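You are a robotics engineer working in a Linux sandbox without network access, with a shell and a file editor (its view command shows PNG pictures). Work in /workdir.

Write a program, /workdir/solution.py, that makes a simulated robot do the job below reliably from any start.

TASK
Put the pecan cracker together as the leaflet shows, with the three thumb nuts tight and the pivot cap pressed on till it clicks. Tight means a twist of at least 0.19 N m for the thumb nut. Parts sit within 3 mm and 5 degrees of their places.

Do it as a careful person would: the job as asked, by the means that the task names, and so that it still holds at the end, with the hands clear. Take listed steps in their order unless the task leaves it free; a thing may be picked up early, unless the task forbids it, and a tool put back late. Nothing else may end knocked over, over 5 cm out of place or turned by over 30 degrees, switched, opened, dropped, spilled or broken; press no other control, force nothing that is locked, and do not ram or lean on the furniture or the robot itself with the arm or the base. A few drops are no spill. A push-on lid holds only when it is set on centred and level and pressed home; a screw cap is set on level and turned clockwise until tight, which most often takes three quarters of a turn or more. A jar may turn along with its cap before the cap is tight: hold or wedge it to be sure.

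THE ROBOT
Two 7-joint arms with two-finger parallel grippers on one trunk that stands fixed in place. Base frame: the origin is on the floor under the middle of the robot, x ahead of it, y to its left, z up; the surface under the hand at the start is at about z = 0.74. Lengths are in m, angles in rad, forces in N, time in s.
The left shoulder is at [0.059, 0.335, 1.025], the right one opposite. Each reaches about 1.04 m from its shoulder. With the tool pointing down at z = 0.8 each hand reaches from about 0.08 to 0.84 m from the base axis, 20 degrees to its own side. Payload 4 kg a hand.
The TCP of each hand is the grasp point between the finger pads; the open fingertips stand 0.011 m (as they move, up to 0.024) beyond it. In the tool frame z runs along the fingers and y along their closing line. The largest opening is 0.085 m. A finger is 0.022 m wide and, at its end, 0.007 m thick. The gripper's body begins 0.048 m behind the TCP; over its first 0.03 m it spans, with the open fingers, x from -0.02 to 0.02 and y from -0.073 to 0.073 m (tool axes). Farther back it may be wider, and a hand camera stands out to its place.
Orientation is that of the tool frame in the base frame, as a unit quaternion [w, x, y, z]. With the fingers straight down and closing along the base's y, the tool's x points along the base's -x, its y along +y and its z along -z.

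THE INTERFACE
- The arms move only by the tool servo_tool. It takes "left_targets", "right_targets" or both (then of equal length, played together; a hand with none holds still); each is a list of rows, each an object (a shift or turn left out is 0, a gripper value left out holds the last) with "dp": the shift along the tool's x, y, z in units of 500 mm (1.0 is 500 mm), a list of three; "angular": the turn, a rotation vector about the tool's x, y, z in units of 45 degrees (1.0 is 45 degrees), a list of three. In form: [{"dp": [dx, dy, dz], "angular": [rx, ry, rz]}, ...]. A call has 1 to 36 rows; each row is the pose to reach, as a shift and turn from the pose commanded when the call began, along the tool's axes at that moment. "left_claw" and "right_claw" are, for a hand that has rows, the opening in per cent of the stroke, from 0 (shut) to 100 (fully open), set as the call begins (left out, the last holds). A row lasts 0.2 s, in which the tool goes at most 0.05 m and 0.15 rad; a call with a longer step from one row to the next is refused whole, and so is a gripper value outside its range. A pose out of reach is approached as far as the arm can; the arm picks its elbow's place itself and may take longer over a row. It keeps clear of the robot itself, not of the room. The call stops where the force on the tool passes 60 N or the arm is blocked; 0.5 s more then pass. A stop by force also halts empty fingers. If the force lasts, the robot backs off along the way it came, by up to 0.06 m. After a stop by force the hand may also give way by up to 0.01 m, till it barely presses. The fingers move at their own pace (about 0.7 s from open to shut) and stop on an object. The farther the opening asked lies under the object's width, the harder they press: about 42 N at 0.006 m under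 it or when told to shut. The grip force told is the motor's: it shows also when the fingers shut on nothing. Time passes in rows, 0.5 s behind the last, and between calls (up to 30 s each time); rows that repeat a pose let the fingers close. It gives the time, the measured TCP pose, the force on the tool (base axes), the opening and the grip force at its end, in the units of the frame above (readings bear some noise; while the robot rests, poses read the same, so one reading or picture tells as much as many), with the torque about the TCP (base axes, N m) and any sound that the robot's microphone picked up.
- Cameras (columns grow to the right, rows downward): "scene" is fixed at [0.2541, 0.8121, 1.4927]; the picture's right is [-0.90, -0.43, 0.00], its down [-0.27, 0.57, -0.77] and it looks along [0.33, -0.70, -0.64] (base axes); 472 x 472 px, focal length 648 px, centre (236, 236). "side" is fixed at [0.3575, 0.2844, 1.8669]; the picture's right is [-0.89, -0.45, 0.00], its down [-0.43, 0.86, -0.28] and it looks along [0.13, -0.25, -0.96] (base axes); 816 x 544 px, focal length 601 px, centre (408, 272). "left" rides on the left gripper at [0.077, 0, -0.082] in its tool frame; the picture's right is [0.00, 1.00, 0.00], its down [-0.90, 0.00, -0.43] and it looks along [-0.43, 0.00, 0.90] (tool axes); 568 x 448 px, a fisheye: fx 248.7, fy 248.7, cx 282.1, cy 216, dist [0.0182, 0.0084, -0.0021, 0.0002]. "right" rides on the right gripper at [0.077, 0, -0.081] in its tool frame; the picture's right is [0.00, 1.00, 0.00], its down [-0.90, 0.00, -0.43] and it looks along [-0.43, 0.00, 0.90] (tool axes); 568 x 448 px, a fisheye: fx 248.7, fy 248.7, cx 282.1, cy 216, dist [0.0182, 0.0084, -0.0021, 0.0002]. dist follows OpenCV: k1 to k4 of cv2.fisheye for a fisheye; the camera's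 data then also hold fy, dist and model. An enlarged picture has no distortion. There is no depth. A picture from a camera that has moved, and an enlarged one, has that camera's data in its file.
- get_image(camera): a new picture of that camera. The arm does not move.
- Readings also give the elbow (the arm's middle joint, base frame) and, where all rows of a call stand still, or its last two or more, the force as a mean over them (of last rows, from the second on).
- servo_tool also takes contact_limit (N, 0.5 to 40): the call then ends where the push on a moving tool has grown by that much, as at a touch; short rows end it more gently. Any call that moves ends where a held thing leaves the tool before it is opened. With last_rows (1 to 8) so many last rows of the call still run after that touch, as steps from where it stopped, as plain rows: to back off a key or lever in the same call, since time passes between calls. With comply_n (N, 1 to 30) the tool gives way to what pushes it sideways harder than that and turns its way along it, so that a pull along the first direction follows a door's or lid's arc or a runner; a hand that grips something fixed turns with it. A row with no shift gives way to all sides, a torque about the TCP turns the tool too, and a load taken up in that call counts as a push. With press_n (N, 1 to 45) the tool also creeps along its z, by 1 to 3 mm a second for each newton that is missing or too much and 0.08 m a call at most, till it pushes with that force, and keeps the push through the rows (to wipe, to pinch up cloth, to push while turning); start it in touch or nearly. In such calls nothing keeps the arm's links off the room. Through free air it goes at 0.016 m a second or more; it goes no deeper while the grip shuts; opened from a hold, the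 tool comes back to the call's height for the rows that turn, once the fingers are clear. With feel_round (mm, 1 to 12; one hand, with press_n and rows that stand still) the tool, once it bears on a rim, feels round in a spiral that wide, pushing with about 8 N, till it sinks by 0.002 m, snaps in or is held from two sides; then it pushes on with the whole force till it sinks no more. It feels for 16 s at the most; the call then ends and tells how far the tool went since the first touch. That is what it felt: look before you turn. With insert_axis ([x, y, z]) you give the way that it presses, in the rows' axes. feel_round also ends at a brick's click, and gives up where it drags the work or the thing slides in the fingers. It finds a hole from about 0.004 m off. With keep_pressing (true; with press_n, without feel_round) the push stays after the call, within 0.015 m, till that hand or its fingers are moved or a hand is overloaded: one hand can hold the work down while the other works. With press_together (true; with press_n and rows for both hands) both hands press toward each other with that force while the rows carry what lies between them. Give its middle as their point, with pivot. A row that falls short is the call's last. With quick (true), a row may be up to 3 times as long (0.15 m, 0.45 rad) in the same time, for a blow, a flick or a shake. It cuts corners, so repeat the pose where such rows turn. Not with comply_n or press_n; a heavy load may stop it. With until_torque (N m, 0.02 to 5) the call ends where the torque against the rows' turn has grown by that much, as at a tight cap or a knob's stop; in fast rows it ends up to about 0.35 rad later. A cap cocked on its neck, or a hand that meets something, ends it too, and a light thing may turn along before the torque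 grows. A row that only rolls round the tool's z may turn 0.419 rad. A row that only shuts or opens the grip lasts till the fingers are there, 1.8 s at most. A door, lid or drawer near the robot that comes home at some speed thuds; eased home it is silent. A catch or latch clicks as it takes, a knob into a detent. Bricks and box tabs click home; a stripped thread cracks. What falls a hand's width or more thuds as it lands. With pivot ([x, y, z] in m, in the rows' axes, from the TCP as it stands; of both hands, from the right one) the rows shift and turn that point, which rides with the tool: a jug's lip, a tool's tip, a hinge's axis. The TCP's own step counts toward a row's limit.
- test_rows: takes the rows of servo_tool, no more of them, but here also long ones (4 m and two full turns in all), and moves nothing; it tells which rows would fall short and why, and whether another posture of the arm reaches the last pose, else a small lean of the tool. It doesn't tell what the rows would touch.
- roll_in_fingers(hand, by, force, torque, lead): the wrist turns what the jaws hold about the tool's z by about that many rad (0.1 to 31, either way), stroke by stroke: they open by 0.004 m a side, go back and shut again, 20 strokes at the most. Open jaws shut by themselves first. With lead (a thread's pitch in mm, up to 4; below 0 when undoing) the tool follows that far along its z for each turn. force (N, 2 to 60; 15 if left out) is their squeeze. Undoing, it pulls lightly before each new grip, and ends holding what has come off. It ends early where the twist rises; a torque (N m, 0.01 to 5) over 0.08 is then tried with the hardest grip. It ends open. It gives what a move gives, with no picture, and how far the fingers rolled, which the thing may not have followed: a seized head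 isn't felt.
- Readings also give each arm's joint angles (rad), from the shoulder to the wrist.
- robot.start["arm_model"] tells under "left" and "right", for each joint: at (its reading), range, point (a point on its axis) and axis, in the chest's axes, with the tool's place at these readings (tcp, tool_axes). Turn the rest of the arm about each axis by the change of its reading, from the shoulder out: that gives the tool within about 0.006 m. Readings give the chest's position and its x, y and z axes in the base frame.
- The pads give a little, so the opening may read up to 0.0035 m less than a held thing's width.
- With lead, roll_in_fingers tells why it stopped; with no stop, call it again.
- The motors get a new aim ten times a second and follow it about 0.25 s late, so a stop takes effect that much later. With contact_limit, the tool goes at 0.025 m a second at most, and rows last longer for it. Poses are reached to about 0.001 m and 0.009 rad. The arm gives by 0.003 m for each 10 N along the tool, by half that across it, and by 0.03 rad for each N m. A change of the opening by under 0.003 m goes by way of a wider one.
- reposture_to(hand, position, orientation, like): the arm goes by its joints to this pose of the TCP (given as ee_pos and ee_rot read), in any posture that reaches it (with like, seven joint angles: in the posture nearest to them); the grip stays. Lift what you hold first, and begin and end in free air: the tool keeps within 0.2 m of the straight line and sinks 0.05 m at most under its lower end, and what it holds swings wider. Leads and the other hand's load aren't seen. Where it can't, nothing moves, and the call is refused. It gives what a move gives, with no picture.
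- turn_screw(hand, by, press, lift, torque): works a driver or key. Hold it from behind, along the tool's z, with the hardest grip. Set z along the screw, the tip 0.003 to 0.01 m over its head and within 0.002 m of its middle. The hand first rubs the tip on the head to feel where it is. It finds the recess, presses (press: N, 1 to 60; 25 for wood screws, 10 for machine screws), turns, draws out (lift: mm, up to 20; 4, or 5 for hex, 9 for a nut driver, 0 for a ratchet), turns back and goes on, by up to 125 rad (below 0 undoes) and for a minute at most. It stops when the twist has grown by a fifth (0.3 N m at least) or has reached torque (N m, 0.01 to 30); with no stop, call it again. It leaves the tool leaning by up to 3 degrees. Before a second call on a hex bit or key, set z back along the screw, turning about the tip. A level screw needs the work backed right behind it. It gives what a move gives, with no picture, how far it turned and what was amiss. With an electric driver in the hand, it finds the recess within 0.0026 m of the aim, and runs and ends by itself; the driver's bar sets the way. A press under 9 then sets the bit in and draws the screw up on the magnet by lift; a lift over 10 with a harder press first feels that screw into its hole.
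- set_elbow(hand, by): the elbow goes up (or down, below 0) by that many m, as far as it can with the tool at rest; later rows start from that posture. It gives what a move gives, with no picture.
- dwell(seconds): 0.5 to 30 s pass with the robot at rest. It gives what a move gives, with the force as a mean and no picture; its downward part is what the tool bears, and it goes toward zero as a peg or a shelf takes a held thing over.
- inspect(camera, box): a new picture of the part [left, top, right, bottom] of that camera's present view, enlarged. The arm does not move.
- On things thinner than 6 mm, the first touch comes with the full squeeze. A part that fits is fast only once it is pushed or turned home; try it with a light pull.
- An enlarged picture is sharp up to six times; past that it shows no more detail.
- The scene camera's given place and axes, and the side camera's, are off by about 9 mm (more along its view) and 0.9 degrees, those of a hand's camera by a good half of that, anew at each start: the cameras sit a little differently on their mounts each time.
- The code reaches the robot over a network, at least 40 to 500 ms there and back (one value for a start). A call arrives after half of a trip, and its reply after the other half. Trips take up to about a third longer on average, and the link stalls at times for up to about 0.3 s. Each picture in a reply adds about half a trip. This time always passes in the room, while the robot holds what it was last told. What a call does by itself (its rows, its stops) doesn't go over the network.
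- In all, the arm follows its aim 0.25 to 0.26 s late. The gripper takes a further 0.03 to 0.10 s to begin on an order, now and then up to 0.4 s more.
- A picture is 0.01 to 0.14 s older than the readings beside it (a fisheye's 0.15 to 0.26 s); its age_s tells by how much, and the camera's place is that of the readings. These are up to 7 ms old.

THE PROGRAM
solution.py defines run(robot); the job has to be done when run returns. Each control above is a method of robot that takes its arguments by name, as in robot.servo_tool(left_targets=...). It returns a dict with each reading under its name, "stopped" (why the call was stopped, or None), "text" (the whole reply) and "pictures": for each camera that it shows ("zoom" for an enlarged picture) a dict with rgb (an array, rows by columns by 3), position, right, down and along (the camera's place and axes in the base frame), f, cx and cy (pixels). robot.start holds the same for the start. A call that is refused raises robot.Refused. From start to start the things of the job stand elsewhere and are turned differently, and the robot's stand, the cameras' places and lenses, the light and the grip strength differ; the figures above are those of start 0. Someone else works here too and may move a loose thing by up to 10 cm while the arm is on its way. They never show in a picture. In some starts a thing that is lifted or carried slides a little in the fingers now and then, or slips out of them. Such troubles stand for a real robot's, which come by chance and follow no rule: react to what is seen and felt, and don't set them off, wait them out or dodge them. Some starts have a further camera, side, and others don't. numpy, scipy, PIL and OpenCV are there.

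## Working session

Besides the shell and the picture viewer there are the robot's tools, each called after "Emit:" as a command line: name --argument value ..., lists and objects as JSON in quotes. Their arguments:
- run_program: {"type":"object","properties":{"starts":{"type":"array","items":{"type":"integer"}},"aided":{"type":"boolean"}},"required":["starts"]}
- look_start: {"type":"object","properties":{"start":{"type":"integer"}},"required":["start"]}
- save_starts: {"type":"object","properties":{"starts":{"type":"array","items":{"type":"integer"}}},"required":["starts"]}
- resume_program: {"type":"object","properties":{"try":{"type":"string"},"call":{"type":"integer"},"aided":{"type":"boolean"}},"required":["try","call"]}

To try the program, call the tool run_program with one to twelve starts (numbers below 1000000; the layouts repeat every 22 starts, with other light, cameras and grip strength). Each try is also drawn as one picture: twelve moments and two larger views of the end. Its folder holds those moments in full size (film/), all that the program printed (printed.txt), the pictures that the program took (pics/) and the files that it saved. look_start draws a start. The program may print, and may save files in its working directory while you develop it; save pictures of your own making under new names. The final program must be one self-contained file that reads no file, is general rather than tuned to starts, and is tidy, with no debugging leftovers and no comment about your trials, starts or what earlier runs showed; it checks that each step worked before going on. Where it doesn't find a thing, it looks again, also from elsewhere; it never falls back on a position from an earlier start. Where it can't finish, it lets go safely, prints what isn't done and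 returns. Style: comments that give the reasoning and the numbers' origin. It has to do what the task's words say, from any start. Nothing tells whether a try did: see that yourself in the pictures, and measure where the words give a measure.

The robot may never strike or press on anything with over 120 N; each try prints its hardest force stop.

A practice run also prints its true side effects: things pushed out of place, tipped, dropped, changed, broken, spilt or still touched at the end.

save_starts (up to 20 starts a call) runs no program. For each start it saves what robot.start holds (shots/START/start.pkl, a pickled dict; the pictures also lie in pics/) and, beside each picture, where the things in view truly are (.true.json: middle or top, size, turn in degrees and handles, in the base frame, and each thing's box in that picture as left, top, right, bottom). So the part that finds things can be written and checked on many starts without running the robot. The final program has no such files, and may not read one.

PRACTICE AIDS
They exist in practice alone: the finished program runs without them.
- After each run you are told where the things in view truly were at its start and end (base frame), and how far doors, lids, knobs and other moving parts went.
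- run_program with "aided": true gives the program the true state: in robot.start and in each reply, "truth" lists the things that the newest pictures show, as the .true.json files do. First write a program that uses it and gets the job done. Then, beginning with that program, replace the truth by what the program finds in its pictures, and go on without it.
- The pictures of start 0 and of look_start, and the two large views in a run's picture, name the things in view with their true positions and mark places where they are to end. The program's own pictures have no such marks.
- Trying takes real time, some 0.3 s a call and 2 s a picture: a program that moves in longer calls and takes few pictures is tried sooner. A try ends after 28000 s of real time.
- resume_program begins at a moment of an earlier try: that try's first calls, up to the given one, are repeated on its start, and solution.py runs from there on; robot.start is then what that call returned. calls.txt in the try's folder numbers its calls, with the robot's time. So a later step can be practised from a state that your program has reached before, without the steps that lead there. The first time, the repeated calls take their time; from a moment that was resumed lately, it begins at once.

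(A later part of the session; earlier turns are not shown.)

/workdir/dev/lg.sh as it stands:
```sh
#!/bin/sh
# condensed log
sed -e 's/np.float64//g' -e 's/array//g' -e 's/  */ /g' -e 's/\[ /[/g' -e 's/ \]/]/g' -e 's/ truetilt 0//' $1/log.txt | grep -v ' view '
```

Emit:
run_program --starts '[220,222,225,228,236,237,238,241]' --aided true

```text
start 220: the program ran to its end; ended at 1882 s after 539 calls; force stops 0; side effects: none; picture: runs/019_start220/film.png
truly, at the start (base frame, m): cracker bed middle [0.65, 0.063, 0.769], turned -35.0 degrees; anvil block middle [0.714, 0.292, 0.753], turned -170.0 degrees; ram middle [0.78, 0.267, 0.76], turned -97.0 degrees; keeper plate middle [0.628, 0.243, 0.745], turned -116.0 degrees; cracker lever middle [0.806, -0.291, 0.76], turned -176.0 degrees; connecting bar middle [0.503, -0.113, 0.745], turned -34.0 degrees; shell guard middle [0.674, 0.396, 0.76], turned -59.0 degrees; thumb nut middle [0.672, -0.109, 0.747], turned 39.0 degrees; thumb nut middle [0.401, -0.224, 0.747], turned 168.0 degrees; thumb nut middle [0.462, -0.214, 0.747], turned 15.0 degrees; pivot cap middle [0.597, -0.137, 0.748], turned 15.0 degrees; parts tray middle [0.55, -0.29, 0.745], turned -90.0 degrees
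truly, at the end (base frame, m): cracker bed middle [0.65, 0.063, 0.769], turned -35.0 degrees; anvil block middle [0.569, 0.134, 0.767], turned -35.0 degrees; ram middle [0.649, 0.079, 0.774], turned -35.0 degrees; keeper plate middle [0.648, 0.079, 0.78], turned 145.0 degrees; cracker lever middle [0.774, -0.029, 0.774], turned -34.0 degrees; connecting bar middle [0.7, 0.043, 0.779], turned -36.0 degrees; shell guard middle [0.607, 0.109, 0.774], turned -35.0 degrees; thumb nut middle [0.564, 0.138, 0.787], turned -114.0 degrees; thumb nut middle [0.632, 0.056, 0.792], turned -54.0 degrees; thumb nut middle [0.664, 0.102, 0.792], turned -118.0 degrees; pivot cap middle [0.708, 0.0, 0.783], turned 178.0 degrees; parts tray middle [0.55, -0.29, 0.745], turned -90.0 degrees
Starting anew at the nut: the nut doesn't get tight.
Starting anew at the nut: the fingers didn't close on the nut.
Starting anew at the cap: the cap doesn't click on.
The cracker is assembled.

start 222: the program ran to its end; ended at 1620 s after 440 calls; force stops 0; side effects: none; picture: runs/019_start222/film.png
truly, at the start (base frame, m): cracker bed middle [0.639, -0.072, 0.769], turned 176.0 degrees; anvil block middle [0.819, 0.385, 0.753], turned -150.0 degrees; ram middle [0.674, 0.089, 0.76], turned -107.0 degrees; keeper plate middle [0.71, 0.207, 0.745], turned 34.0 degrees; cracker lever middle [0.762, -0.338, 0.76], turned -154.0 degrees; connecting bar middle [0.48, -0.429, 0.745], turned 18.0 degrees; shell guard middle [0.723, 0.338, 0.76], turned 96.0 degrees; thumb nut middle [0.555, 0.043, 0.747], turned -120.0 degrees; thumb nut middle [0.343, -0.174, 0.747], turned 22.0 degrees; thumb nut middle [0.428, -0.043, 0.747], turned -87.0 degrees; pivot cap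 middle [0.715, -0.188, 0.748], turned -46.0 degrees; parts tray middle [0.55, -0.29, 0.745], turned -90.0 degrees
truly, at the end (base frame, m): cracker bed middle [0.639, -0.072, 0.769], turned 176.0 degrees; anvil block middle [0.745, -0.092, 0.767], turned 175.0 degrees; ram middle [0.647, -0.084, 0.774], turned 175.0 degrees; keeper plate middle [0.649, -0.085, 0.78], turned -4.0 degrees; cracker lever middle [0.762, -0.338, 0.76], turned -154.0 degrees; connecting bar middle [0.48, -0.429, 0.745], turned 18.0 degrees; shell guard middle [0.723, 0.338, 0.76], turned 96.0 degrees; thumb nut middle [0.751, -0.092, 0.787], turned -59.0 degrees; thumb nut middle [0.65, -0.057, 0.792], turned 18.0 degrees; thumb nut middle [0.646, -0.113, 0.792], turned 108.0 degrees; pivot cap middle [0.715, -0.188, 0.748], turned -46.0 degrees; parts tray middle [0.55, -0.29, 0.745], turned -90.0 degrees
Starting anew at the nut: the nut slipped out of the fingers.
Starting anew at the nut: the fingers didn't close on the nut.
Starting anew at the nut: the nut slipped out of the fingers.
Starting anew at the nut: the nut slipped out of the fingers.
Starting anew at the nut: the nut slipped out of the fingers.
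Starting anew at the nut: the nut doesn't get tight.
Not done: nut, lever, cap, bar, guard

start 225: the program ran to its end; ended at 1200 s after 364 calls; force stops 0; side effects: none; picture: runs/019_start225/film.png
truly, at the start (base frame, m): cracker bed middle [0.656, 0.026, 0.769], turned -89.0 degrees; anvil block middle [0.538, 0.273, 0.753], turned -173.0 degrees; ram middle [0.441, 0.157, 0.76], turned 91.0 degrees; keeper plate middle [0.706, 0.239, 0.745], turned -62.0 degrees; cracker lever middle [0.783, -0.362, 0.76], turned -9.0 degrees; connecting bar middle [0.711, -0.165, 0.745], turned -21.0 degrees; shell guard middle [0.885, 0.334, 0.76], turned 103.0 degrees; thumb nut middle [0.506, -0.019, 0.747], turned -16.0 degrees; thumb nut middle [0.542, -0.375, 0.747], turned -130.0 degrees; thumb nut middle [0.402, -0.204, 0.751], turned -133.0 degrees; pivot cap middle [0.441, -0.013, 0.748], turned 142.0 degrees; parts tray middle [0.425, -0.198, 0.745], turned -85.0 degrees
truly, at the end (base frame, m): cracker bed middle [0.656, 0.026, 0.769], turned -89.0 degrees; anvil block middle [0.666, 0.134, 0.767], turned -89.0 degrees; ram middle [0.668, 0.034, 0.774], turned -89.0 degrees; keeper plate middle [0.668, 0.037, 0.78], turned -90.0 degrees; cracker lever middle [0.653, -0.13, 0.774], turned -90.0 degrees; connecting bar middle [0.669, -0.028, 0.779], turned -89.0 degrees; shell guard middle [0.667, 0.087, 0.774], turned -89.0 degrees; thumb nut middle [0.667, 0.139, 0.787], turned -35.0 degrees; thumb nut middle [0.64, 0.036, 0.792], turned -22.0 degrees; thumb nut middle [0.696, 0.037, 0.792], turned 111.0 degrees; pivot cap middle [0.639, -0.058, 0.783], turned -85.0 degrees; parts tray middle [0.425, -0.198, 0.745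], turned -85.0 degrees
Starting anew at the nut: the fingers didn't close on the nut.
The cracker is assembled.

start 228: the program ran to its end; ended at 1262 s after 418 calls; force stops 0; side effects: none; picture: runs/019_start228/film.png
truly, at the start (base frame, m): cracker bed middle [0.495, -0.074, 0.769], turned 16.0 degrees; anvil block middle [0.726, 0.244, 0.753], turned -109.0 degrees; ram middle [0.566, 0.281, 0.76], turned -104.0 degrees; keeper plate middle [0.735, 0.051, 0.745], turned 66.0 degrees; cracker lever middle [0.785, -0.466, 0.76], turned -109.0 degrees; connecting bar middle [0.445, -0.441, 0.745], turned 94.0 degrees; shell guard middle [0.738, -0.047, 0.76], turned 110.0 degrees; thumb nut middle [0.589, -0.225, 0.747], turned -132.0 degrees; thumb nut middle [0.698, -0.25, 0.747], turned -61.0 degrees; thumb nut middle [0.62, -0.297, 0.749], turned 83.0 degrees; pivot cap middle [0.468, -0.244, 0.748], turned -44.0 degrees; parts tray middle [0.577, -0.366, 0.745], turned -76.0 degrees
truly, at the end (base frame, m): cracker bed middle [0.495, -0.074, 0.769], turned 16.0 degrees; anvil block middle [0.388, -0.092, 0.767], turned 16.0 degrees; ram middle [0.482, -0.065, 0.774], turned 16.0 degrees; keeper plate middle [0.482, -0.065, 0.78], turned 16.0 degrees; cracker lever middle [0.643, -0.032, 0.774], turned 19.0 degrees; connecting bar middle [0.541, -0.048, 0.779], turned 16.0 degrees; shell guard middle [0.434, -0.079, 0.774], turned -164.0 degrees; thumb nut middle [0.383, -0.093, 0.787], turned -42.0 degrees; thumb nut middle [0.489, -0.092, 0.792], turned -36.0 degrees; thumb nut middle [0.474, -0.038, 0.792], turned -39.0 degrees; pivot cap middle [0.58, -0.069, 0.783], turned 11.0 degrees; parts tray middle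 [0.576, -0.367, 0.745], turned -75.0 degrees
Starting anew at the anvil: the views of the bed don't agree.
Starting anew at the anvil: the views of the bed don't agree.
Starting anew at the anvil: the left arm was stopped on its way: out of reach.
The cracker is assembled.

start 236: the program ran to its end; ended at 193 s after 79 calls; force stops 0; side effects: none; picture: runs/019_start236/film.png
truly, at the start (base frame, m): cracker bed middle [0.726, -0.105, 0.769], turned -96.0 degrees; anvil block middle [0.6, 0.052, 0.753], turned 82.0 degrees; ram middle [0.68, 0.314, 0.76], turned -176.0 degrees; keeper plate middle [0.946, 0.147, 0.745], turned 69.0 degrees; cracker lever middle [0.525, -0.11, 0.76], turned 175.0 degrees; connecting bar middle [0.52, -0.217, 0.745], turned -9.0 degrees; shell guard middle [0.727, 0.111, 0.76], turned -53.0 degrees; thumb nut middle [0.758, -0.327, 0.747], turned -31.0 degrees; thumb nut middle [0.691, -0.309, 0.747], turned 28.0 degrees; thumb nut middle [0.821, -0.331, 0.747], turned 178.0 degrees; pivot cap middle [0.555, -0.326, 0.752], turned 43.0 degrees; parts tray middle [0.571, -0.385, 0.745], turned -79.0 degrees
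truly, at the end (base frame, m): cracker bed middle [0.726, -0.105, 0.769], turned -96.0 degrees; anvil block middle [0.6, 0.052, 0.753], turned 82.0 degrees; ram middle [0.68, 0.314, 0.76], turned -176.0 degrees; keeper plate middle [0.946, 0.147, 0.745], turned 69.0 degrees; cracker lever middle [0.525, -0.11, 0.76], turned 175.0 degrees; connecting bar middle [0.52, -0.217, 0.745], turned -9.0 degrees; shell guard middle [0.727, 0.111, 0.76], turned -53.0 degrees; thumb nut middle [0.758, -0.327, 0.747], turned -31.0 degrees; thumb nut middle [0.691, -0.309, 0.747], turned 28.0 degrees; thumb nut middle [0.821, -0.331, 0.747], turned 178.0 degrees; pivot cap middle [0.555, -0.326, 0.752], turned 43.0 degrees; parts tray middle [0.571, -0.385, 0.745], turned -79.0 degrees
Starting anew at the anvil: the views of the bed don't agree.
Starting anew at the anvil: the views of the bed don't agree.
Starting anew at the anvil: the left arm was stopped on its way: out of reach.
Starting anew at the anvil: the views of the bed don't agree.
Not done: anvil, nut, ram, keeper, nut, nut, lever, cap, bar, guard

start 237: the program ran to its end; ended at 1429 s after 448 calls; force stops 0; side effects: none; picture: runs/019_start237/film.png
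truly, at the start (base frame, m): cracker bed middle [0.406, 0.123, 0.769], turned 66.0 degrees; anvil block middle [0.578, -0.016, 0.753], turned 25.0 degrees; ram middle [0.678, -0.146, 0.76], turned 49.0 degrees; keeper plate middle [0.681, 0.077, 0.745], turned 178.0 degrees; cracker lever middle [0.776, -0.127, 0.76], turned 83.0 degrees; connecting bar middle [0.533, -0.213, 0.745], turned -33.0 degrees; shell guard middle [0.698, 0.205, 0.76], turned -60.0 degrees; thumb nut middle [0.44, -0.337, 0.747], turned 135.0 degrees; thumb nut middle [0.666, -0.362, 0.747], turned 53.0 degrees; thumb nut middle [0.446, -0.43, 0.747], turned 72.0 degrees; pivot cap middle [0.638, -0.457, 0.748], turned 145.0 degrees; parts tray middle [0.55, -0.39, 0.745], turned -90.0 degrees
truly, at the end (base frame, m): cracker bed middle [0.406, 0.123, 0.769], turned 66.0 degrees; anvil block middle [0.352, 0.031, 0.767], turned 66.0 degrees; ram middle [0.393, 0.121, 0.774], turned 66.0 degrees; keeper plate middle [0.391, 0.12, 0.78], turned -114.0 degrees; cracker lever middle [0.475, 0.263, 0.774], turned 65.0 degrees; connecting bar middle [0.418, 0.178, 0.779], turned 67.0 degrees; shell guard middle [0.371, 0.074, 0.774], turned 66.0 degrees; thumb nut middle [0.349, 0.025, 0.787], turned -163.0 degrees; thumb nut middle [0.417, 0.107, 0.792], turned -138.0 degrees; thumb nut middle [0.366, 0.13, 0.792], turned 151.0 degrees; pivot cap middle [0.457, 0.192, 0.783], turned -148.0 degrees; parts tray middle [0.55, -0.39, 0.745], turned -90.0 degrees
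Starting anew at the anvil: the fingers didn't close on the anvil.
Starting anew at the nut: the nut slipped out of the fingers.
Starting anew at the nut: the nut slipped out of the fingers.
Starting anew at the nut: the nut slipped out of the fingers.
Starting anew at the nut: the left arm was stopped on its way: out of reach.
The cracker is assembled.

start 238: the program ran to its end; ended at 1371 s after 383 calls; force stops 0; side effects: none; picture: runs/019_start238/film.png
truly, at the start (base frame, m): cracker bed middle [0.51, -0.008, 0.769], turned -8.0 degrees; anvil block middle [0.558, 0.276, 0.753], turned -134.0 degrees; ram middle [0.67, 0.203, 0.76], turned -176.0 degrees; keeper plate middle [0.774, -0.01, 0.745], turned 172.0 degrees; cracker lever middle [0.754, -0.258, 0.76], turned -88.0 degrees; connecting bar middle [0.67, -0.233, 0.745], turned 44.0 degrees; shell guard middle [0.419, 0.132, 0.76], turned -36.0 degrees; thumb nut middle [0.781, -0.111, 0.747], turned -14.0 degrees; thumb nut middle [0.363, -0.217, 0.747], turned 64.0 degrees; thumb nut middle [0.64, -0.326, 0.747], turned -171.0 degrees; pivot cap middle [0.706, -0.065, 0.748], turned 35.0 degrees; parts tray middle [0.55, -0.29, 0.745], turned -90.0 degrees
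truly, at the end (base frame, m): cracker bed middle [0.51, -0.008, 0.769], turned -8.0 degrees; anvil block middle [0.407, 0.019, 0.767], turned -8.0 degrees; ram middle [0.505, 0.004, 0.774], turned -9.0 degrees; keeper plate middle [0.502, 0.005, 0.78], turned 171.0 degrees; cracker lever middle [0.754, -0.258, 0.76], turned -88.0 degrees; connecting bar middle [0.67, -0.233, 0.745], turned 44.0 degrees; shell guard middle [0.419, 0.132, 0.76], turned -36.0 degrees; thumb nut middle [0.4, 0.02, 0.787], turned -36.0 degrees; thumb nut middle [0.363, -0.217, 0.747], turned 64.0 degrees; thumb nut middle [0.507, 0.032, 0.792], turned 93.0 degrees; pivot cap middle [0.706, -0.065, 0.748], turned 35.0 degrees; parts tray middle [0.55, -0.29, 0.745], turned -90.0 degrees
Starting anew at the anvil: the anvil slipped out of the fingers.
Starting anew at the nut: the nut slipped out of the fingers.
Starting anew at the nut: the nut doesn't get tight.
Starting anew at the nut: the left arm was stopped on its way: out of reach.
Starting anew at the nut: the nut doesn't get tight.
Not done: nut, nut, lever, cap, bar, guard

start 241: the program ran to its end; ended at 199 s after 79 calls; force stops 0; side effects: none; picture: runs/019_start241/film.png
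truly, at the start (base frame, m): cracker bed middle [0.45, 0.038, 0.769], turned 79.0 degrees; anvil block middle [0.711, 0.075, 0.753], turned -89.0 degrees; ram middle [0.697, 0.241, 0.76], turned -37.0 degrees; keeper plate middle [0.784, 0.229, 0.745], turned -27.0 degrees; cracker lever middle [0.728, -0.129, 0.76], turned -164.0 degrees; connecting bar middle [0.621, 0.062, 0.745], turned -174.0 degrees; shell guard middle [0.578, 0.286, 0.76], turned -120.0 degrees; thumb nut middle [0.745, -0.4, 0.747], turned 119.0 degrees; thumb nut middle [0.412, -0.254, 0.747], turned -97.0 degrees; thumb nut middle [0.697, -0.007, 0.747], turned -21.0 degrees; pivot cap middle [0.744, -0.291, 0.748], turned 109.0 degrees; parts tray middle [0.55, -0.29, 0.745], turned -90.0 degrees
truly, at the end (base frame, m): cracker bed middle [0.45, 0.038, 0.769], turned 79.0 degrees; anvil block middle [0.711, 0.075, 0.753], turned -89.0 degrees; ram middle [0.697, 0.241, 0.76], turned -37.0 degrees; keeper plate middle [0.784, 0.229, 0.745], turned -27.0 degrees; cracker lever middle [0.728, -0.129, 0.76], turned -164.0 degrees; connecting bar middle [0.621, 0.062, 0.745], turned -174.0 degrees; shell guard middle [0.578, 0.286, 0.76], turned -120.0 degrees; thumb nut middle [0.745, -0.4, 0.747], turned 119.0 degrees; thumb nut middle [0.412, -0.254, 0.747], turned -97.0 degrees; thumb nut middle [0.697, -0.007, 0.747], turned -21.0 degrees; pivot cap middle [0.744, -0.291, 0.748], turned 109.0 degrees; parts tray middle [0.55, -0.29, 0.745], turned -90.0 degrees
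Starting anew at the anvil: the views of the bed don't agree.
Starting anew at the anvil: the views of the bed don't agree.
Starting anew at the anvil: the left arm was stopped on its way: out of reach.
Starting anew at the anvil: the views of the bed don't agree.
Not done: anvil, nut, ram, keeper, nut, nut, lever, cap, bar, guard
```

```bash
cd /workdir; python dev/sum.py 019; cat out/t5.txt; for s in 220 222 225 228 236 237 238 241; do echo $s $(grep 'calibrate bed' runs/019_start$s/log.txt | sed -e 's/.* q \([0-9.]*\) .*/\1/'); done
```

```text
220(L0) |anv l0/0> r0/0 i |nut r0/0 i t t t t t t !!779[the nut doesn't get tight] SURVEY |nut t t t t t T |ram l2/4> l0/0 i |kee l1/0 i |nut l0/0 !!1273[the fingers didn't close on the nut] SURVEY |nut l0/0 i t t T |nut r0/0 i t T |lev r1/8> l0/8 i |cap r0/4 i i <snap> !!2339[the cap doesn't click on] <pop> SURVEY |cap r0/4 i <snap> |bar l0/0 i |gua l0/0 i END2527 G32
222(L2) |anv l0/12> r0/4 i |nut r0/4 !!314[the nut slipped out of the fingers] SURVEY |nut r0/8 !!439[the fingers didn't close on the nut] SURVEY |nut r0/8 i t |ram l0/0 i |kee l1/4 i |nut r0/0 i t t T |nut r0/0 !!1473[the nut slipped out of the fingers] SURVEY |nut r0/0 !!1548[the nut slipped out of the fingers] SURVEY |nut r0/0 !!1638[the nut slipped out of the fingers] SURVEY |nut r0/0 i t t t t !!2226[the nut doesn't get tight] END2231 G25
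225(L5) |anv l0/0 i |nut l0/0 !!276[the fingers didn't close on the nut] SURVEY |nut l0/0 i t |ram l0/0 i |kee l1/0 i |nut l0/0 i t t |nut r0/0 i t T |lev r0/0 i |cap r0/0 i <snap> |bar r0/0 i |gua l1/22> l0/0 i END1722 G39
228(L8) !!80[the views of the bed don't agree] SURVEY !!155[the views of the bed don't agree] SURVEY !!177[the left arm was stopped on its way: out of reach] SURVEY |anv l0/0 i |nut r0/0 i T |ram l0/0 i |kee l0/4> r1/0 i |nut r1/4> r0/0 i T |nut r0/0 i T |lev l0/17> r0/17> l0/0 i |cap r0/0 i i <snap> |bar r0/0 i |gua r0/0 i END1617 G43
236(L16) !!79[the views of the bed don't agree] SURVEY !!145[the views of the bed don't agree] SURVEY !!169[the left arm was stopped on its way: out of reach] SURVEY !!230[the views of the bed don't agree] END237 G0
237(L17) |anv l0/0 !!202[the fingers didn't close on the anvil] SURVEY |anv r0/0 i |nut r0/0 !!346[the nut slipped out of the fingers] SURVEY |nut r0/0 i t T |ram r0/0 i |kee l1/0 i |nut r0/0 i t t T |nut r0/0 !!1128[the nut slipped out of the fingers] SURVEY |nut r0/0 !!1209[the nut slipped out of the fingers] SURVEY !!1232[the left arm was stopped on its way: out of reach] SURVEY |nut l0/0 i t |lev r2/0> l0/0 i |cap r0/0 i <snap> |bar r0/0 i |gua l0/0 i END1839 G30
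238(L18) |anv l0/0 !!211[the anvil slipped out of the fingers] SURVEY |anv l0/0 i i |nut r0/8 i t |ram l0/0 i |kee l1/17> r1/0 i |nut r0/0 !!779[the nut slipped out of the fingers] SURVEY |nut r0/0 i t t t t !!1342[the nut doesn't get tight] SURVEY !!1363[the left arm was stopped on its way: out of reach] SURVEY |nut t t t t !!1868[the nut doesn't get tight] END1875 G42
241(L21) !!71[the views of the bed don't agree] SURVEY !!139[the views of the bed don't agree] SURVEY !!165[the left arm was stopped on its way: out of reach] SURVEY !!216[the views of the bed don't agree] END224 G0
110 raw [np.float64(0.82), np.float64(0.82), np.float64(0.7), np.float64(0.85)] [-1. -5. -1.] leaf 0.74 lev 0.92 tra 0.59 bar 0.96 kee 0.93 ram 0.83 anv 0.86 gua 0.74 nut 0.94 nut 0.90 nut 0.86 cap 0.89 t=48
111 raw [np.float64(0.67), np.float64(0.42), np.float64(0.87), np.float64(0.9), np.float64(0.57), np.float64(0.57)] [ 3. -0. -0.] leaf 0.74 lev 0.78 tra 0.60 BAD[1000. 1000. 1000.   57.] bar 0.93 kee 0.89 ram 0.77 anv 0.81 gua 0.89 nut 0.91 nut 0.87 nut 0.92 cap 0.74 t=61
112 raw [np.float64(0.64), np.float64(0.67), np.float64(0.77), np.float64(0.71), np.float64(0.61)] [-0.  2. -0.] leaf 0.73 lev 0.78 tra 0.84 bar 0.78 kee 0.92 ram 0.74 anv 0.70 gua 0.89 nut 0.92 nut 0.90 nut 0.89 cap 0.75 t=86
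113 raw [np.float64(0.92), np.float64(0.91), np.float64(0.93), np.float64(0.49), np.float64(0.89)] [-4.  2.  0.] leaf 0.75 lev 0.89 tra 0.59 bar 0.88 kee 0.87 ram 0.75 anv 0.86 gua 0.91 nut 0.96 nut 0.94 nut 0.95 cap 0.85 t=95
114 raw [np.float64(0.62), np.float64(0.84), np.float64(0.8), np.float64(0.71), np.float64(0.82)] [ 1. -1. -0.] leaf 0.75 lev 0.87 tra 0.68 bar 0.91 kee 0.89 ram 0.63 anv 0.74 gua 0.86 nut 0.94 nut 0.96 nut 0.92 cap 0.79 t=45
115 raw [np.float64(0.72), np.float64(0.52), np.float64(0.63), np.float64(0.44), np.float64(0.45)] [-7. 12. -1.] leaf 0.76 lev 0.82 tra 0.92 bar 0.75 kee 0.94 ram 0.90 anv 0.76 gua 0.91 nut 0.91 nut 0.93 nut 0.83 cap 0.76 t=33
116 raw [np.float64(0.85), np.float64(0.92), np.float64(0.9), np.float64(0.84)] [5. 3. 0.] leaf 0.74 lev 0.82 tra 0.60 bar 0.92 kee 0.95 ram 0.78 anv 0.88 gua 0.89 nut 0.89 nut 0.92 nut 0.87 cap 0.85 t=80
117 raw [np.float64(0.87), np.float64(0.77), np.float64(0.72), np.float64(0.64)] [-7. -2. -0.] leaf 0.61 lev 0.56 BAD[-6.  2.  0.  2.] tra 0.61 BAD[-1. -6. -2.  2.] bar 0.72 kee 0.87 ram 0.86 anv 0.80 gua 0.83 nut 0.95 nut 0.67 nut 0.48 cap 0.55 t=68
118 raw [np.float64(0.85), np.float64(0.92), np.float64(0.88)] [ 2.  0. -1.] leaf 0.84 lev 0.83 tra 0.76 bar 0.86 kee 0.92 ram 0.78 anv 0.86 gua 0.87 nut 0.92 nut 0.93 nut 0.86 cap 0.84 t=48
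119 raw [np.float64(0.78), np.float64(0.84), np.float64(0.87)] [-4.  5.  0.] leaf 0.78 lev 0.76 tra 0.64 bar 0.81 kee 0.91 ram 0.71 anv 0.82 gua 0.83 nut 0.87 nut 0.81 nut 0.79 cap 0.67 t=61
120 raw [np.float64(0.85), np.float64(0.76), np.float64(0.61), np.float64(0.65)] [ 1.  1. -1.] leaf 0.82 lev 0.83 tra 0.82 bar 0.86 kee 0.92 ram 0.81 anv 0.83 gua 0.81 nut 0.91 nut 0.94 nut 0.86 cap 0.82 t=58
121 raw [np.float64(0.92), np.float64(0.94), np.float64(0.83)] [ 1. -7.  0.] leaf 0.73 lev 0.79 tra 0.64 bar 0.82 kee 0.84 ram 0.79 anv 0.77 gua 0.84 nut 0.85 nut 0.83 nut 0.77 cap 0.81 t=51
122 raw [np.float64(0.75), np.float64(0.58), np.float64(0.66)] [-2.  5. -0.] leaf 0.73 lev 0.81 tra 0.76 bar 0.86 kee 0.82 ram 0.70 anv 0.84 gua 0.82 nut 0.90 nut 0.89 nut 0.83 cap 0.71 t=50
123 raw [np.float64(0.7), np.float64(0.47), np.float64(0.92), np.float64(0.84)] [-2. -5. -1.] leaf 0.66 lev 0.85 tra 0.81 bar 0.71 kee 0.85 ram 0.84 anv 0.64 gua 0.77 nut 0.94 nut 0.79 nut 0.75 cap 0.79 t=51
124 raw [np.float64(0.84), np.float64(0.47), np.float64(0.4), np.float64(0.41)] [ 2. -1.  0.] leaf 0.82 lev 0.88 tra 0.83 bar 0.88 kee 0.96 ram 0.86 anv 0.83 gua 0.84 nut 0.94 nut 0.94 nut 0.87 cap 0.82 t=45
125 raw [np.float64(0.49), np.float64(0.43), np.float64(0.43), np.float64(0.58)] [ 5. -4.  0.] leaf 0.75 lev 0.85 tra 0.74 bar 0.73 kee 0.83 ram 0.84 anv 0.81 gua 0.81 nut 0.85 nut 0.66 nut 0.59 cap 0.59 t=54
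126 raw [np.float64(0.9), np.float64(0.91)] [ 3.  3. -0.] leaf 0.85 lev 0.82 tra 0.77 BAD[ 1. -4. -0.  0.] bar 0.88 kee 0.90 ram 0.81 anv 0.68 gua 0.90 nut 0.95 nut 0.95 nut 0.94 cap 0.95 t=47
127 raw [np.float64(0.91), np.float64(0.79)] [ 1.  7. -0.] leaf 0.76 lev 0.85 tra 0.69 bar 0.77 kee 0.95 ram 0.66 anv 0.76 gua 0.89 nut 0.94 nut 0.98 nut 0.69 cap 0.61 t=37
128 raw [np.float64(0.62)] [ 2.  1. -1.] leaf 0.72 lev 0.72 tra 0.70 bar 0.78 kee 0.77 ram 0.67 anv 0.76 gua 0.89 nut 0.91 nut 0.89 nut 0.84 cap 0.75 t=52
129 raw [np.float64(0.86), np.float64(0.76), np.float64(0.79)] [ 3. -4. -0.] leaf 0.80 lev 0.87 tra 0.87 bar 0.88 kee 0.93 ram 0.67 anv 0.80 gua 0.84 nut 0.96 nut 0.94 nut 0.91 cap 0.80 t=42
130 raw [np.float64(0.77), np.float64(0.81), np.float64(0.81), np.float64(0.84)] [-5. -4. -0.] leaf 0.66 lev 0.69 tra 0.59 bar 0.60 kee 0.87 ram 0.75 anv 0.76 gua 0.81 nut 0.91 nut 0.82 nut 0.67 cap 0.59 t=44
131 raw [np.float64(0.88), np.float64(0.88)] [-0. -2. -1.] leaf 0.75 lev 0.91 tra 0.74 bar 0.93 kee 0.94 ram 0.89 anv 0.78 gua 0.86 nut 0.86 nut 0.95 nut 0.89 cap 0.76 t=34
220 0.89 0.88
222 0.86 0.85
225 0.92 0.88
228 0.67 0.69 0.91 0.93
236 0.34 0.36 0.35
237 0.91 0.93
238 0.89 0.85
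241 0.55 0.57 0.52
```

```bash
cd /workdir && for s in 222 237 238; do echo == $s; dev/lg.sh runs/019_start$s | grep -B6 'slipped out' | grep -v -e TEXT -e PLAN -e INSERT| cut -c1-190 | grep -v 'conta=8'; done | head -70; dev/lg.sh runs/019_start222 | grep TEXT | head -3 | cut -c1-400
```

```text
== 222
 306 play r 2 t=195 goal [555. 41.9 808.3] off [-0.09 -0.16 0.56] 0.4 open 44.0 G0 F [-0.5 1.6 0.4] M [0.04 -0.01 -0.01] q7 0.6 
 310 play r 3 t=200 goal [555. 41.9 768.4] off [-0.17 0.28 0.52] 0.3 open 26.0 G25 F [0.1 0.4 0.4] M [0. -0.03 0.03] q7 0.5 
 314 play r 17 t=202 goal [750.4 -92.7 840.9] off [-138.47 94.46 -15.2] 51.4 open 0.2 G20 F [0.2 -1.2 0.5] M [0.09 0.04 0.] q7 0.4 STOP row 8 (right hand): held thing left tool; commanded po
 314 TROUBLE the nut slipped out of the fingers
--
1466 play r 2 t=1033 goal [343. -174.7 807.8] off [-0.23 -0.39 -0.32] 0.3 open 43.1 G0 F [0.2 -0.6 0.1] M [0. 0.02 0.02] q7 -2.4 
1470 play r 3 t=1038 goal [343.1 -174.7 767.6] off [0.38 0.01 -0.34] 0.1 open 26.2 G25 F [0.1 0.1 -0.1] M [-0.01 -0.01 -0.02] q7 -2.5 
1473 play r 20 t=1041 goal [650. -57.3 839.1] off [-246.62 -95.08 -16.72] 78.8 open 0.1 G19 F [-0.9 0.2 0.3] M [0.02 -0.02 -0.01] q7 -2.1 STOP row 7 (right hand): held thing left tool; comma
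1473 TROUBLE the nut slipped out of the fingers
--
1541 play r 2 t=1104 goal [338.7 -171.9 807.9] off [0.31 0.59 -1.56] 0.3 open 43.1 G0 F [-0.3 -0.8 0.4] M [-0.01 -0.02 0.] q7 -2.5 
1545 play r 3 t=1109 goal [338.6 -171.9 767.9] off [-0.18 0.18 0.1] 0.3 open 25.9 G25 F [-0.2 0.2 -0.2] M [-0.02 -0.02 -0.02] q7 -2.5 
1548 play r 27 t=1112 goal [650.6 -57. 840.4] off [-225.53 -83.93 -16.58] 111.6 open 0.0 G18 F [-0.6 -0.4 -0.2] M [0.03 -0.04 0.01] q7 -1.9 STOP row 10 (right hand): held thing left tool; co
1548 TROUBLE the nut slipped out of the fingers
--
1629 play r 2 t=1183 goal [355.8 -166. 807.9] off [0.44 -0.38 0.2] 0.2 open 43.9 G0 F [-0.6 0.5 -0.3] M [0. 0.03 0.] q7 -2.4 
1634 play r 3 t=1188 goal [355.8 -165.9 768.] off [0.58 0.48 0.86] 0.1 open 25.9 G25 F [-0.3 -0.5 0.5] M [-0.01 -0.03 -0.01] q7 -2.5 
1638 play r 19 t=1190 goal [649.7 -56.9 841.4] off [-212.94 -78.65 -15.68] 66.0 open 0.0 G19 F [-0.9 0.2 0.4] M [0.05 -0.04 0.01] q7 -2.0 STOP row 8 (right hand): held thing left tool; comma
1638 TROUBLE the nut slipped out of the fingers
== 237
 340 play r 2 t=218 goal [439.8 -336.5 807.7] off [0.49 -0.7 0.13] 0.1 open 43.5 G0 F [0.3 0. -0.2] M [0.05 0.02 -0.01] q7 -1.3 
 343 play r 3 t=223 goal [439.8 -336.5 767.7] off [-0.06 0.28 0.28] 0.1 open 25.6 G29 F [0.3 0. 0.2] M [-0.01 -0.05 -0.02] q7 -1.2 
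 346 play r 23 t=227 goal [349.7 24.4 840.1] off [25.91 -104.9 -6.42] 35.1 open 0.1 G21 F [-0.2 0.2 -0.1] M [0.02 0. -0.02] q7 -0.8 STOP row 16 (right hand): held thing left tool; commanded 
 346 TROUBLE the nut slipped out of the fingers
--
1123 play r 2 t=870 goal [666.1 -362. 807.6] off [0.48 0.75 -0.12] 0.1 open 43.2 G0 F [-0.8 0.7 -0.5] M [-0.02 0. 0.] q7 -2.2 
1126 play r 3 t=875 goal [666.1 -362. 767.6] off [-0.09 0.37 0.11] 0.2 open 25.1 G29 F [-0.7 0.8 -0.4] M [-0.02 0.02 0.04] q7 -2.2 
1128 play r 28 t=878 goal [417.2 107.4 839.9] off [214.49 -403.87 -19.07] 145.6 open 0.2 G21 F [0.4 2.4 -1.] M [-0.23 -0.01 -0.01] q7 -1.9 STOP row 8 (right hand): held thing left tool; comm
1128 TROUBLE the nut slipped out of the fingers
--
1199 play r 2 t=945 goal [663.8 -353.2 807.6] off [0.38 -0.22 0.16] 0.2 open 44.1 G0 F [0.7 0.1 0.7] M [0.03 0.02 -0.02] q7 -2.1 
1203 play r 3 t=950 goal [663.9 -353.3 767.6] off [0.32 -0.34 0.08] 0.2 open 26.1 G28 F [-0.7 0.7 0.2] M [-0.01 -0.01 0.01] q7 -2.1 
1209 play r 30 t=955 goal [417.6 108.1 839.5] off [65.06 -122.23 -5.94] 48.1 open 0.0 G21 F [-1.7 2.4 -0.7] M [-0.2 -0.16 -0.04] q7 -0.8 STOP row 22 (right hand): held thing left tool; comma
1209 TROUBLE the nut slipped out of the fingers
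== 238
 204 play l 2 t=120 goal [562.8 279.4 814.5] off [0.82 1.12 0.22] 0.4 open 48.5 G0 F [-0.2 -0.3 0.] M [0. -0.03 -0.03] q7 2.4 
 208 play l 3 t=125 goal [562.8 279.2 774.6] off [-0.18 -0.53 1.18] 0.5 open 29.8 G40 F [0.7 0.9 1.2] M [0.03 0. 0.03] q7 2.4 
 211 play l 23 t=127 goal [400.6 20.2 847.9] off [127.88 204.34 -15.71] 99.7 open 0.2 G33 F [0.3 -2.2 0.7] M [0.19 -0.03 -0.01] q7 1.9 STOP row 8 (left hand): held thing left tool; commanded
 211 TROUBLE the anvil slipped out of the fingers
--
 770 play r 2 t=559 goal [639.6 -325.9 807.6] off [0.87 -0.12 -0.44] 0.3 open 43.3 G0 F [0.2 -1.3 0.1] M [-0.02 -0.01 -0.01] q7 -1.9 
 774 play r 3 t=564 goal [639.6 -325.9 767.7] off [-0.06 0.03 0.45] 0.3 open 25.5 G41 F [-0.5 -0.2 -0.3] M [0.01 0.01 -0.01] q7 -1.8 
 779 play r 44 t=568 goal [505.2 31.9 840.2] off [98.48 -261.09 -16.22] 148.7 open 0.0 G32 F [-0.1 0.7 -0.2] M [-0.03 -0.07 0.01] q7 -0.9 STOP row 15 (right hand): held thing left tool; comm
 779 TROUBLE the nut slipped out of the fingers
 314 TEXT right joints allow a turn about the tool's z of: [4.014, -2.967] | stopped in row 8 (right hand): the held thing left the tool; the commanded pose is now the measured one
1473 TEXT right joints allow a turn about the tool's z of: [2.269, -6.109] | stopped in row 7 (right hand): the held thing left the tool; the commanded pose is now the measured one
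1548 TEXT right joints allow a turn about the tool's z of: [2.618, -5.585] | stopped in row 10 (right hand): the held thing left the tool; the commanded pose is now the measured one
```

```bash
cd /workdir && dev/lg.sh runs/019_start238 | awk '$1>779 && $1<1345' | grep -v -e 'find' -e ' G0 ' | cut -c1-175 | sed -e 's/goal \[[^]]*\] //' | head -64
```

```text
 781 SURVEY call 179
 812 fit#45 see_bed bed v [40, 41, 42, 43, 44, 45] q 0.83 seen 3.42 moved [1.57 -0.21 0.79] [0.03 0.08 0.43] lean 0.1 err [0.66 -1.38 0.79] yaw -0
 833 MOUNT nut call 192
 834 PLAN nut right grip 0 tilt 0 cost 1.6 direct
 851 fit#46 take nut v [46] q 0.75 seen 0.12 moved [0.69 -1.27 -0.02] [-0. -0.02 -0.72] lean 0.0 err [1.31 -1.8 -0.13] yaw 0 truetilt 180
 855 play r 3 t=638 off [0.05 0.31 0.06] 0.1 open 25.7 G42 F [-0.3 -0.2 -0.5] M [0. 0.03 0.01] q7 -0.6 
 855 INSERT nut call 198
 860 play r 15 t=641 off [1.15 -0.7 -0.55] 0.2 open 25.7 G41 F [-0.1 0.3 0.4] M [-0.01 0.02 -0.02] q7 -1.2 
 861 fit#47 see_held nut v [47] q 0.43 seen 0.08 moved [0.26 -0.46 -0.08] [0.39 0.6 0.02] lean 0.8 err [1.74 -1.76 0.31] yaw 0 truetilt 180
 862 fit#93 see_held nut v [47] q 0.76 seen 0.08 moved [0.04 -0.06 0.08] [-0.12 -0.09 0.02] lean 1.4 err [-0.68 -0.32 -5.22] yaw 0 truetilt 180
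 863 fit#94 see_bed bed v [47] q 0.93 seen 0.73 moved [-1.61 0.51 -0.04] [-0. -0.02 -0.46] lean 0.0 err [-0.96 -0.87 -0.04] yaw -1
 865 play r 3 t=644 off [0.18 -0. -0.32] 0.4 open 25.7 G40 F [0. 0. -0.1] M [0.02 0.01 0.01] q7 -1.2 
 867 fit#95 see_held nut v [48] q 0.81 seen 0.08 moved [0.21 -0.15 0.35] [0.28 0.58 0.02] lean 0.5 err [-0.72 -0.5 -5.32] yaw 0 truetilt 179
 867 fit#96 see_bed bed v [48] q 0.93 seen 0.12 moved [-0.81 -0.04 0.45] [0.01 0.01 0.02] lean 0.0 err [-1.77 -0.91 0.45] yaw -1
 871 play r 12 t=648 off [0.72 0.25 0.09] 0.5 open 25.7 G41 F [2.2 2.1 -1.2] M [0.04 -0.05 0.] q7 -1.2 conta=10 
 873 TIGHTEN nut call 205
 878 fit#97 see_bed bed v [49] q 0.95 seen 0.38 moved [1.65 0.61 0.7] [-0. 0.03 -0.] lean 0.0 err [-0.12 -0.3 0.7] yaw -1
 882 play r 3 t=663 off [-0.08 -0.14 -0.12] 0.1 open 25.8 G11 F [0.1 0.2 0.7] M [0.03 -0.02 0.01] q7 1.3 
 891 play r 25 t=669 off [0. 0.54 -0.16] 0.3 open 25.2 G10 F [-0.6 -1.1 0.7] M [-0.01 0.01 0.01] q7 -1.4 until=0.08 
 897 play r 3 t=676 off [-0.25 -0.41 0.48] 0.2 open 25.2 G8 F [-0.2 0. -0.5] M [0.01 -0.01 0.02] q7 1.3 
 907 play r 25 t=682 off [-0.7 0.04 0.24] 0.2 open 25.2 G8 F [0.4 0. -0.1] M [-0.01 0.01 -0.02] q7 -1.4 until=0.08 
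 915 play r 3 t=690 off [-0.35 0.22 -0.38] 0.3 open 24.9 G8 F [0.4 -1.4 0.6] M [-0.02 -0.03 0.03] q7 1.3 
 928 play r 25 t=696 off [0.4 -0.46 -0.46] 0.3 open 24.9 G8 F [0. 0.7 0.2] M [0. -0.02 -0.02] q7 -1.4 until=0.08 
 937 play r 3 t=703 off [-0.17 -0.4 -0.15] 0.2 open 25.3 G8 F [0.1 1.3 0.] M [0. 0. -0.03] q7 1.3 
 951 play r 25 t=709 off [-0.4 -0.06 0.24] 0.2 open 25.3 G8 F [-0.8 -0.6 -0.6] M [0.04 0.01 -0.03] q7 -1.4 until=0.08 
 959 play r 3 t=717 off [-0.09 0.07 -0.52] 0.0 open 25.4 G8 F [-0.6 0.4 -0.3] M [0.01 0. 0.] q7 1.3 
 969 play r 25 t=722 off [0.5 0.54 0.54] 0.3 open 25.4 G8 F [0.4 0.6 0.2] M [-0.02 0.03 0.] q7 -1.4 until=0.08 
 977 play r 3 t=730 off [0.02 0.25 -0.15] 0.0 open 25.3 G8 F [-0.8 -0.7 -0.1] M [0. -0.02 0.02] q7 1.3 
 989 play r 25 t=736 off [0.1 -0.16 -0.16] 0.2 open 25.3 G8 F [0.9 -1.5 0.1] M [0. 0.01 0.02] q7 -1.4 until=0.08 
 997 play r 3 t=744 off [0.1 -0.39 0.43] 0.2 open 25.2 G8 F [-0.3 0.7 -0.4] M [0. 0.02 -0.01] q7 1.3 
1010 play r 25 t=749 off [-0.2 0.34 0.44] 0.2 open 25.2 G8 F [-0.2 0.5 1.6] M [0.03 0.03 -0.02] q7 -1.4 until=0.08 
1017 play r 3 t=757 off [-0.46 0.18 -0.39] 0.2 open 25.3 G8 F [-0.4 -0.4 0.] M [-0.01 0. 0.] q7 1.3 
1029 play r 25 t=763 off [0.1 -0.36 0.04] 0.2 open 25.3 G8 F [-0.5 -0.3 0.7] M [0.04 0. 0.01] q7 -1.4 until=0.08 
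1035 play r 3 t=771 off [0.08 0.53 0.22] 0.3 open 25.5 G9 F [-0.3 0.6 -0.4] M [0.01 0.01 0.] q7 1.3 
1046 play r 25 t=776 off [-0.3 0.34 0.14] 0.2 open 25.5 G8 F [0.2 0.5 1.2] M [0. 0.02 -0.03] q7 -1.4 until=0.08 
1054 play r 3 t=784 off [0.52 0.17 0.77] 0.2 open 25.1 G8 F [0. 0.1 -0.1] M [-0.02 -0.04 0.03] q7 1.3 
1065 play r 25 t=790 off [0.3 0.04 0.34] 0.4 open 25.1 G8 F [-0.9 -0.1 0.2] M [-0.01 0. 0.01] q7 -1.4 until=0.08 
1072 play r 3 t=797 off [-0.82 0.15 0.05] 0.3 open 25.1 G8 F [0.4 -1. -0.1] M [0. -0.04 -0.03] q7 1.3 
1083 play r 25 t=803 off [-0.1 -0.36 0.14] 0.3 open 25.1 G8 F [1. -0.4 0.] M [0. -0.03 -0.01] q7 -1.4 until=0.08 
1089 play r 3 t=811 off [0.03 -0.13 -0.11] 0.1 open 25.3 G8 F [-0.2 0.2 -0.6] M [-0.02 0. 0.03] q7 1.3 
1102 play r 25 t=816 off [-0.7 0.04 0.14] 0.2 open 25.3 G8 F [-0.1 -0.5 -0.4] M [-0.07 0. 0.] q7 -1.4 until=0.08 
1110 play r 3 t=824 off [0.62 0.34 0.44] 0.2 open 25.3 G9 F [-0.5 -0.7 1.7] M [-0.02 0.01 0.02] q7 1.3 
1122 play r 25 t=830 off [-0.8 0.34 0.34] 0.4 open 25.3 G9 F [0.3 0.2 -0.2] M [0. 0.01 0.02] q7 -1.4 until=0.08 
1127 play r 3 t=838 off [0.16 0.07 0.13] 0.1 open 25.2 G8 F [-0.1 0.2 0.9] M [0.01 0.01 0.] q7 1.3 
1136 play r 25 t=843 off [-0.4 0.14 0.24] 0.2 open 25.2 G8 F [0.6 0. 0.] M [-0.02 -0.01 -0.02] q7 -1.4 until=0.08 
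1144 play r 3 t=851 off [0.41 -0.39 0.18] 0.1 open 25.1 G8 F [-0.7 -0.9 1.] M [0.01 0. -0.01] q7 1.3 
1157 play r 25 t=857 off [-0.3 0.24 -0.06] 0.4 open 25.1 G8 F [-0.4 0.7 3.] M [0.01 0.04 -0.04] q7 -1.4 until=0.08 
1163 play r 3 t=864 off [-0.9 0.23 0.5] 0.2 open 25.1 G8 F [-0.4 1. 0.8] M [-0.04 0. 0.] q7 1.3 
1177 play r 25 t=870 off [-0.1 -0.36 -0.26] 0.2 open 25.1 G8 F [0.7 -0.8 1.5] M [-0.06 -0.06 0.] q7 -1.4 until=0.08 
1185 play r 3 t=878 off [0.06 0.18 -0.07] 0.2 open 25.2 G41 F [-0.6 -0.6 0.] M [-0.01 0.03 0.02] q7 1.3 
1194 play r 25 t=884 off [0.5 -0.66 0.06] 0.3 open 25.2 G41 F [-1.7 -0.7 2.8] M [0. 0.04 0.01] q7 0.6 until=0.25 
1198 play r 3 t=888 off [-0.18 -0.3 0.49] 0.1 open 26.1 G11 F [0.1 0.2 -0.4] M [-0.01 0.02 0.] q7 1.3 
1210 play r 25 t=894 off [-0.3 0.84 0.24] 0.2 open 26.1 G12 F [1.1 -0.4 0.1] M [-0.01 0. 0.01] q7 -1.4 until=0.08 
1220 play r 3 t=902 off [-0.32 -0.22 -0.16] 0.0 open 25.8 G41 F [1.7 0.2 0.4] M [0. -0.02 0.02] q7 1.3 
1230 play r 25 t=907 off [0.1 0.14 0.06] 0.3 open 25.8 G41 F [0.1 0.1 2.1] M [-0.05 0. -0.04] q7 0.6 until=0.25 
1236 play r 3 t=911 off [0.14 0.2 -0.09] 0.2 open 25.0 G8 F [0.2 -1.1 0.1] M [0. -0.01 -0.01] q7 1.3 
1252 play r 25 t=917 off [0. 0.44 0.04] 0.3 open 25.0 G8 F [0.5 -0.7 -0.9] M [-0.01 0.04 -0.01] q7 -1.4 until=0.08 
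1262 play r 3 t=925 off [1.01 -0.14 0.84] 0.2 open 25.3 G40 F [-0.1 -0.5 1.3] M [0. 0.01 -0.04] q7 1.3 
1275 play r 25 t=930 off [-0.2 -0.46 0.76] 0.3 open 25.3 G41 F [0.4 -0.8 2.6] M [0.03 0.01 0.03] q7 0.6 until=0.25 
1281 play r 3 t=934 off [0. -0.2 -0.65] 0.2 open 26.0 G11 F [2.1 -1. 0.3] M [0. -0.03 0.04] q7 1.3 
1295 play r 25 t=940 off [0.2 1.04 0.34] 0.2 open 26.0 G12 F [0.2 -0.9 -0.7] M [0. 0.02 0.] q7 -1.4 until=0.08 
1304 play r 3 t=948 off [-0.57 -0.13 -0.18] 0.1 open 25.8 G41 F [-0.7 0.2 -0.5] M [-0.03 -0.03 0.01] q7 1.3 
1316 play r 25 t=954 off [0.2 0.14 -0.04] 0.0 open 25.8 G41 F [-0.2 -1.4 2.5] M [0.02 0.07 0.01] q7 0.6 until=0.25 
1321 play r 3 t=958 off [0.47 0.4 0.47] 0.4 open 25.6 G9 F [-2.1 -1.7 0.5] M [-0.03 0.06 0.05] q7 1.3 
```

```bash
cd /workdir && for s in 220 222 225 228 237 238; do echo == $s; dev/lg.sh runs/019_start$s | grep -E 'until=0.25|TIGHTEN' | sed -e 's/goal \[[^]]*\] //' -e 's/off \[[^]]*\] //' -e 's/STOP row \([0-9]*\).*/STOP \1/' -e 's/.*t=[0-9]* //' -e 's/until=0.25//' -e 's/ q7 [-0-9.]*//' -e 's/F \[[^]]*\] M \[[^ ]* [^ ]* /M /' -e 's/open //' -e 's/.*TIGHTEN.*/NUT:/' | tr '\n' ';' | sed 's/NUT:;/\n  /g'; echo; done
```

```text
== 220

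  0.4 25.6 G32 M 0.09]  ;0.3 25.6 G32 M 0.04]  ;0.2 25.7 G32 M 0.12]  ;0.1 25.3 G32 M 0.1]  ;0.3 26.2 G32 M 0.12]  ;0.1 26.2 G32 M 0.14]  ;
  0.5 25.7 G31 M 0.07]  ;0.2 25.7 G32 M 0.09]  ;0.1 25.7 G32 M 0.06]  ;0.3 26.0 G32 M 0.1]  ;0.1 26.0 G32 M 0.11]  ;15.0 25.5 G32 M 0.07]  STOP 18;
  0.2 26.2 G31 M 0.21]  ;0.3 25.8 G32 M 0.17]  ;42.3 25.3 G32 M -0.03]  STOP 4;
  0.3 25.6 G32 M 0.03]  ;19.9 25.6 G32 M 0.04]  STOP 16;
== 222

  0.3 25.5 G24 M 0.29]  ;
  0.3 25.6 G24 M 0.08]  ;0.1 25.5 G24 M 0.07]  ;16.8 25.8 G25 M -0.02]  STOP 17;
  0.4 25.1 G24 M 0.04]  ;0.3 25.9 G24 M 0.03]  ;0.3 25.5 G25 M -0.01]  ;0.4 25.9 G24 M 0.]  ;
== 225

  0.5 25.5 G38 M 0.28]  ;
  0.5 25.6 G38 M 0.21]  ;0.7 25.7 G38 M 0.3]  ;
  0.3 24.9 G38 M 0.09]  ;26.8 25.3 G38 M -0.04]  STOP 12;
== 228

  32.0 25.1 G43 M -0.1]  STOP 10;
  36.0 25.2 G43 M -0.19]  STOP 8;
  44.7 25.0 G43 M -0.08]  STOP 3;
== 237

  0.6 26.1 G29 M 0.13]  ;44.7 25.8 G28 M 0.01]  STOP 3;
  0.8 25.3 G29 M 0.22]  ;0.6 25.4 G29 M 0.12]  ;25.9 25.2 G29 M -0.08]  STOP 12;
  0.7 25.6 G29 M 0.29]  ;
== 238

  0.4 25.1 G41 M 0.28]  ;
  0.3 25.2 G41 M 0.01]  ;0.3 25.8 G41 M -0.04]  ;0.3 25.3 G41 M 0.03]  ;0.0 25.8 G41 M 0.01]  ;
  0.4 25.0 G41 M 0.06]  ;0.2 26.0 G42 M 0.]  ;0.4 25.3 G41 M 0.01]  ;0.1 24.9 G41 M 0.02]  ;
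```

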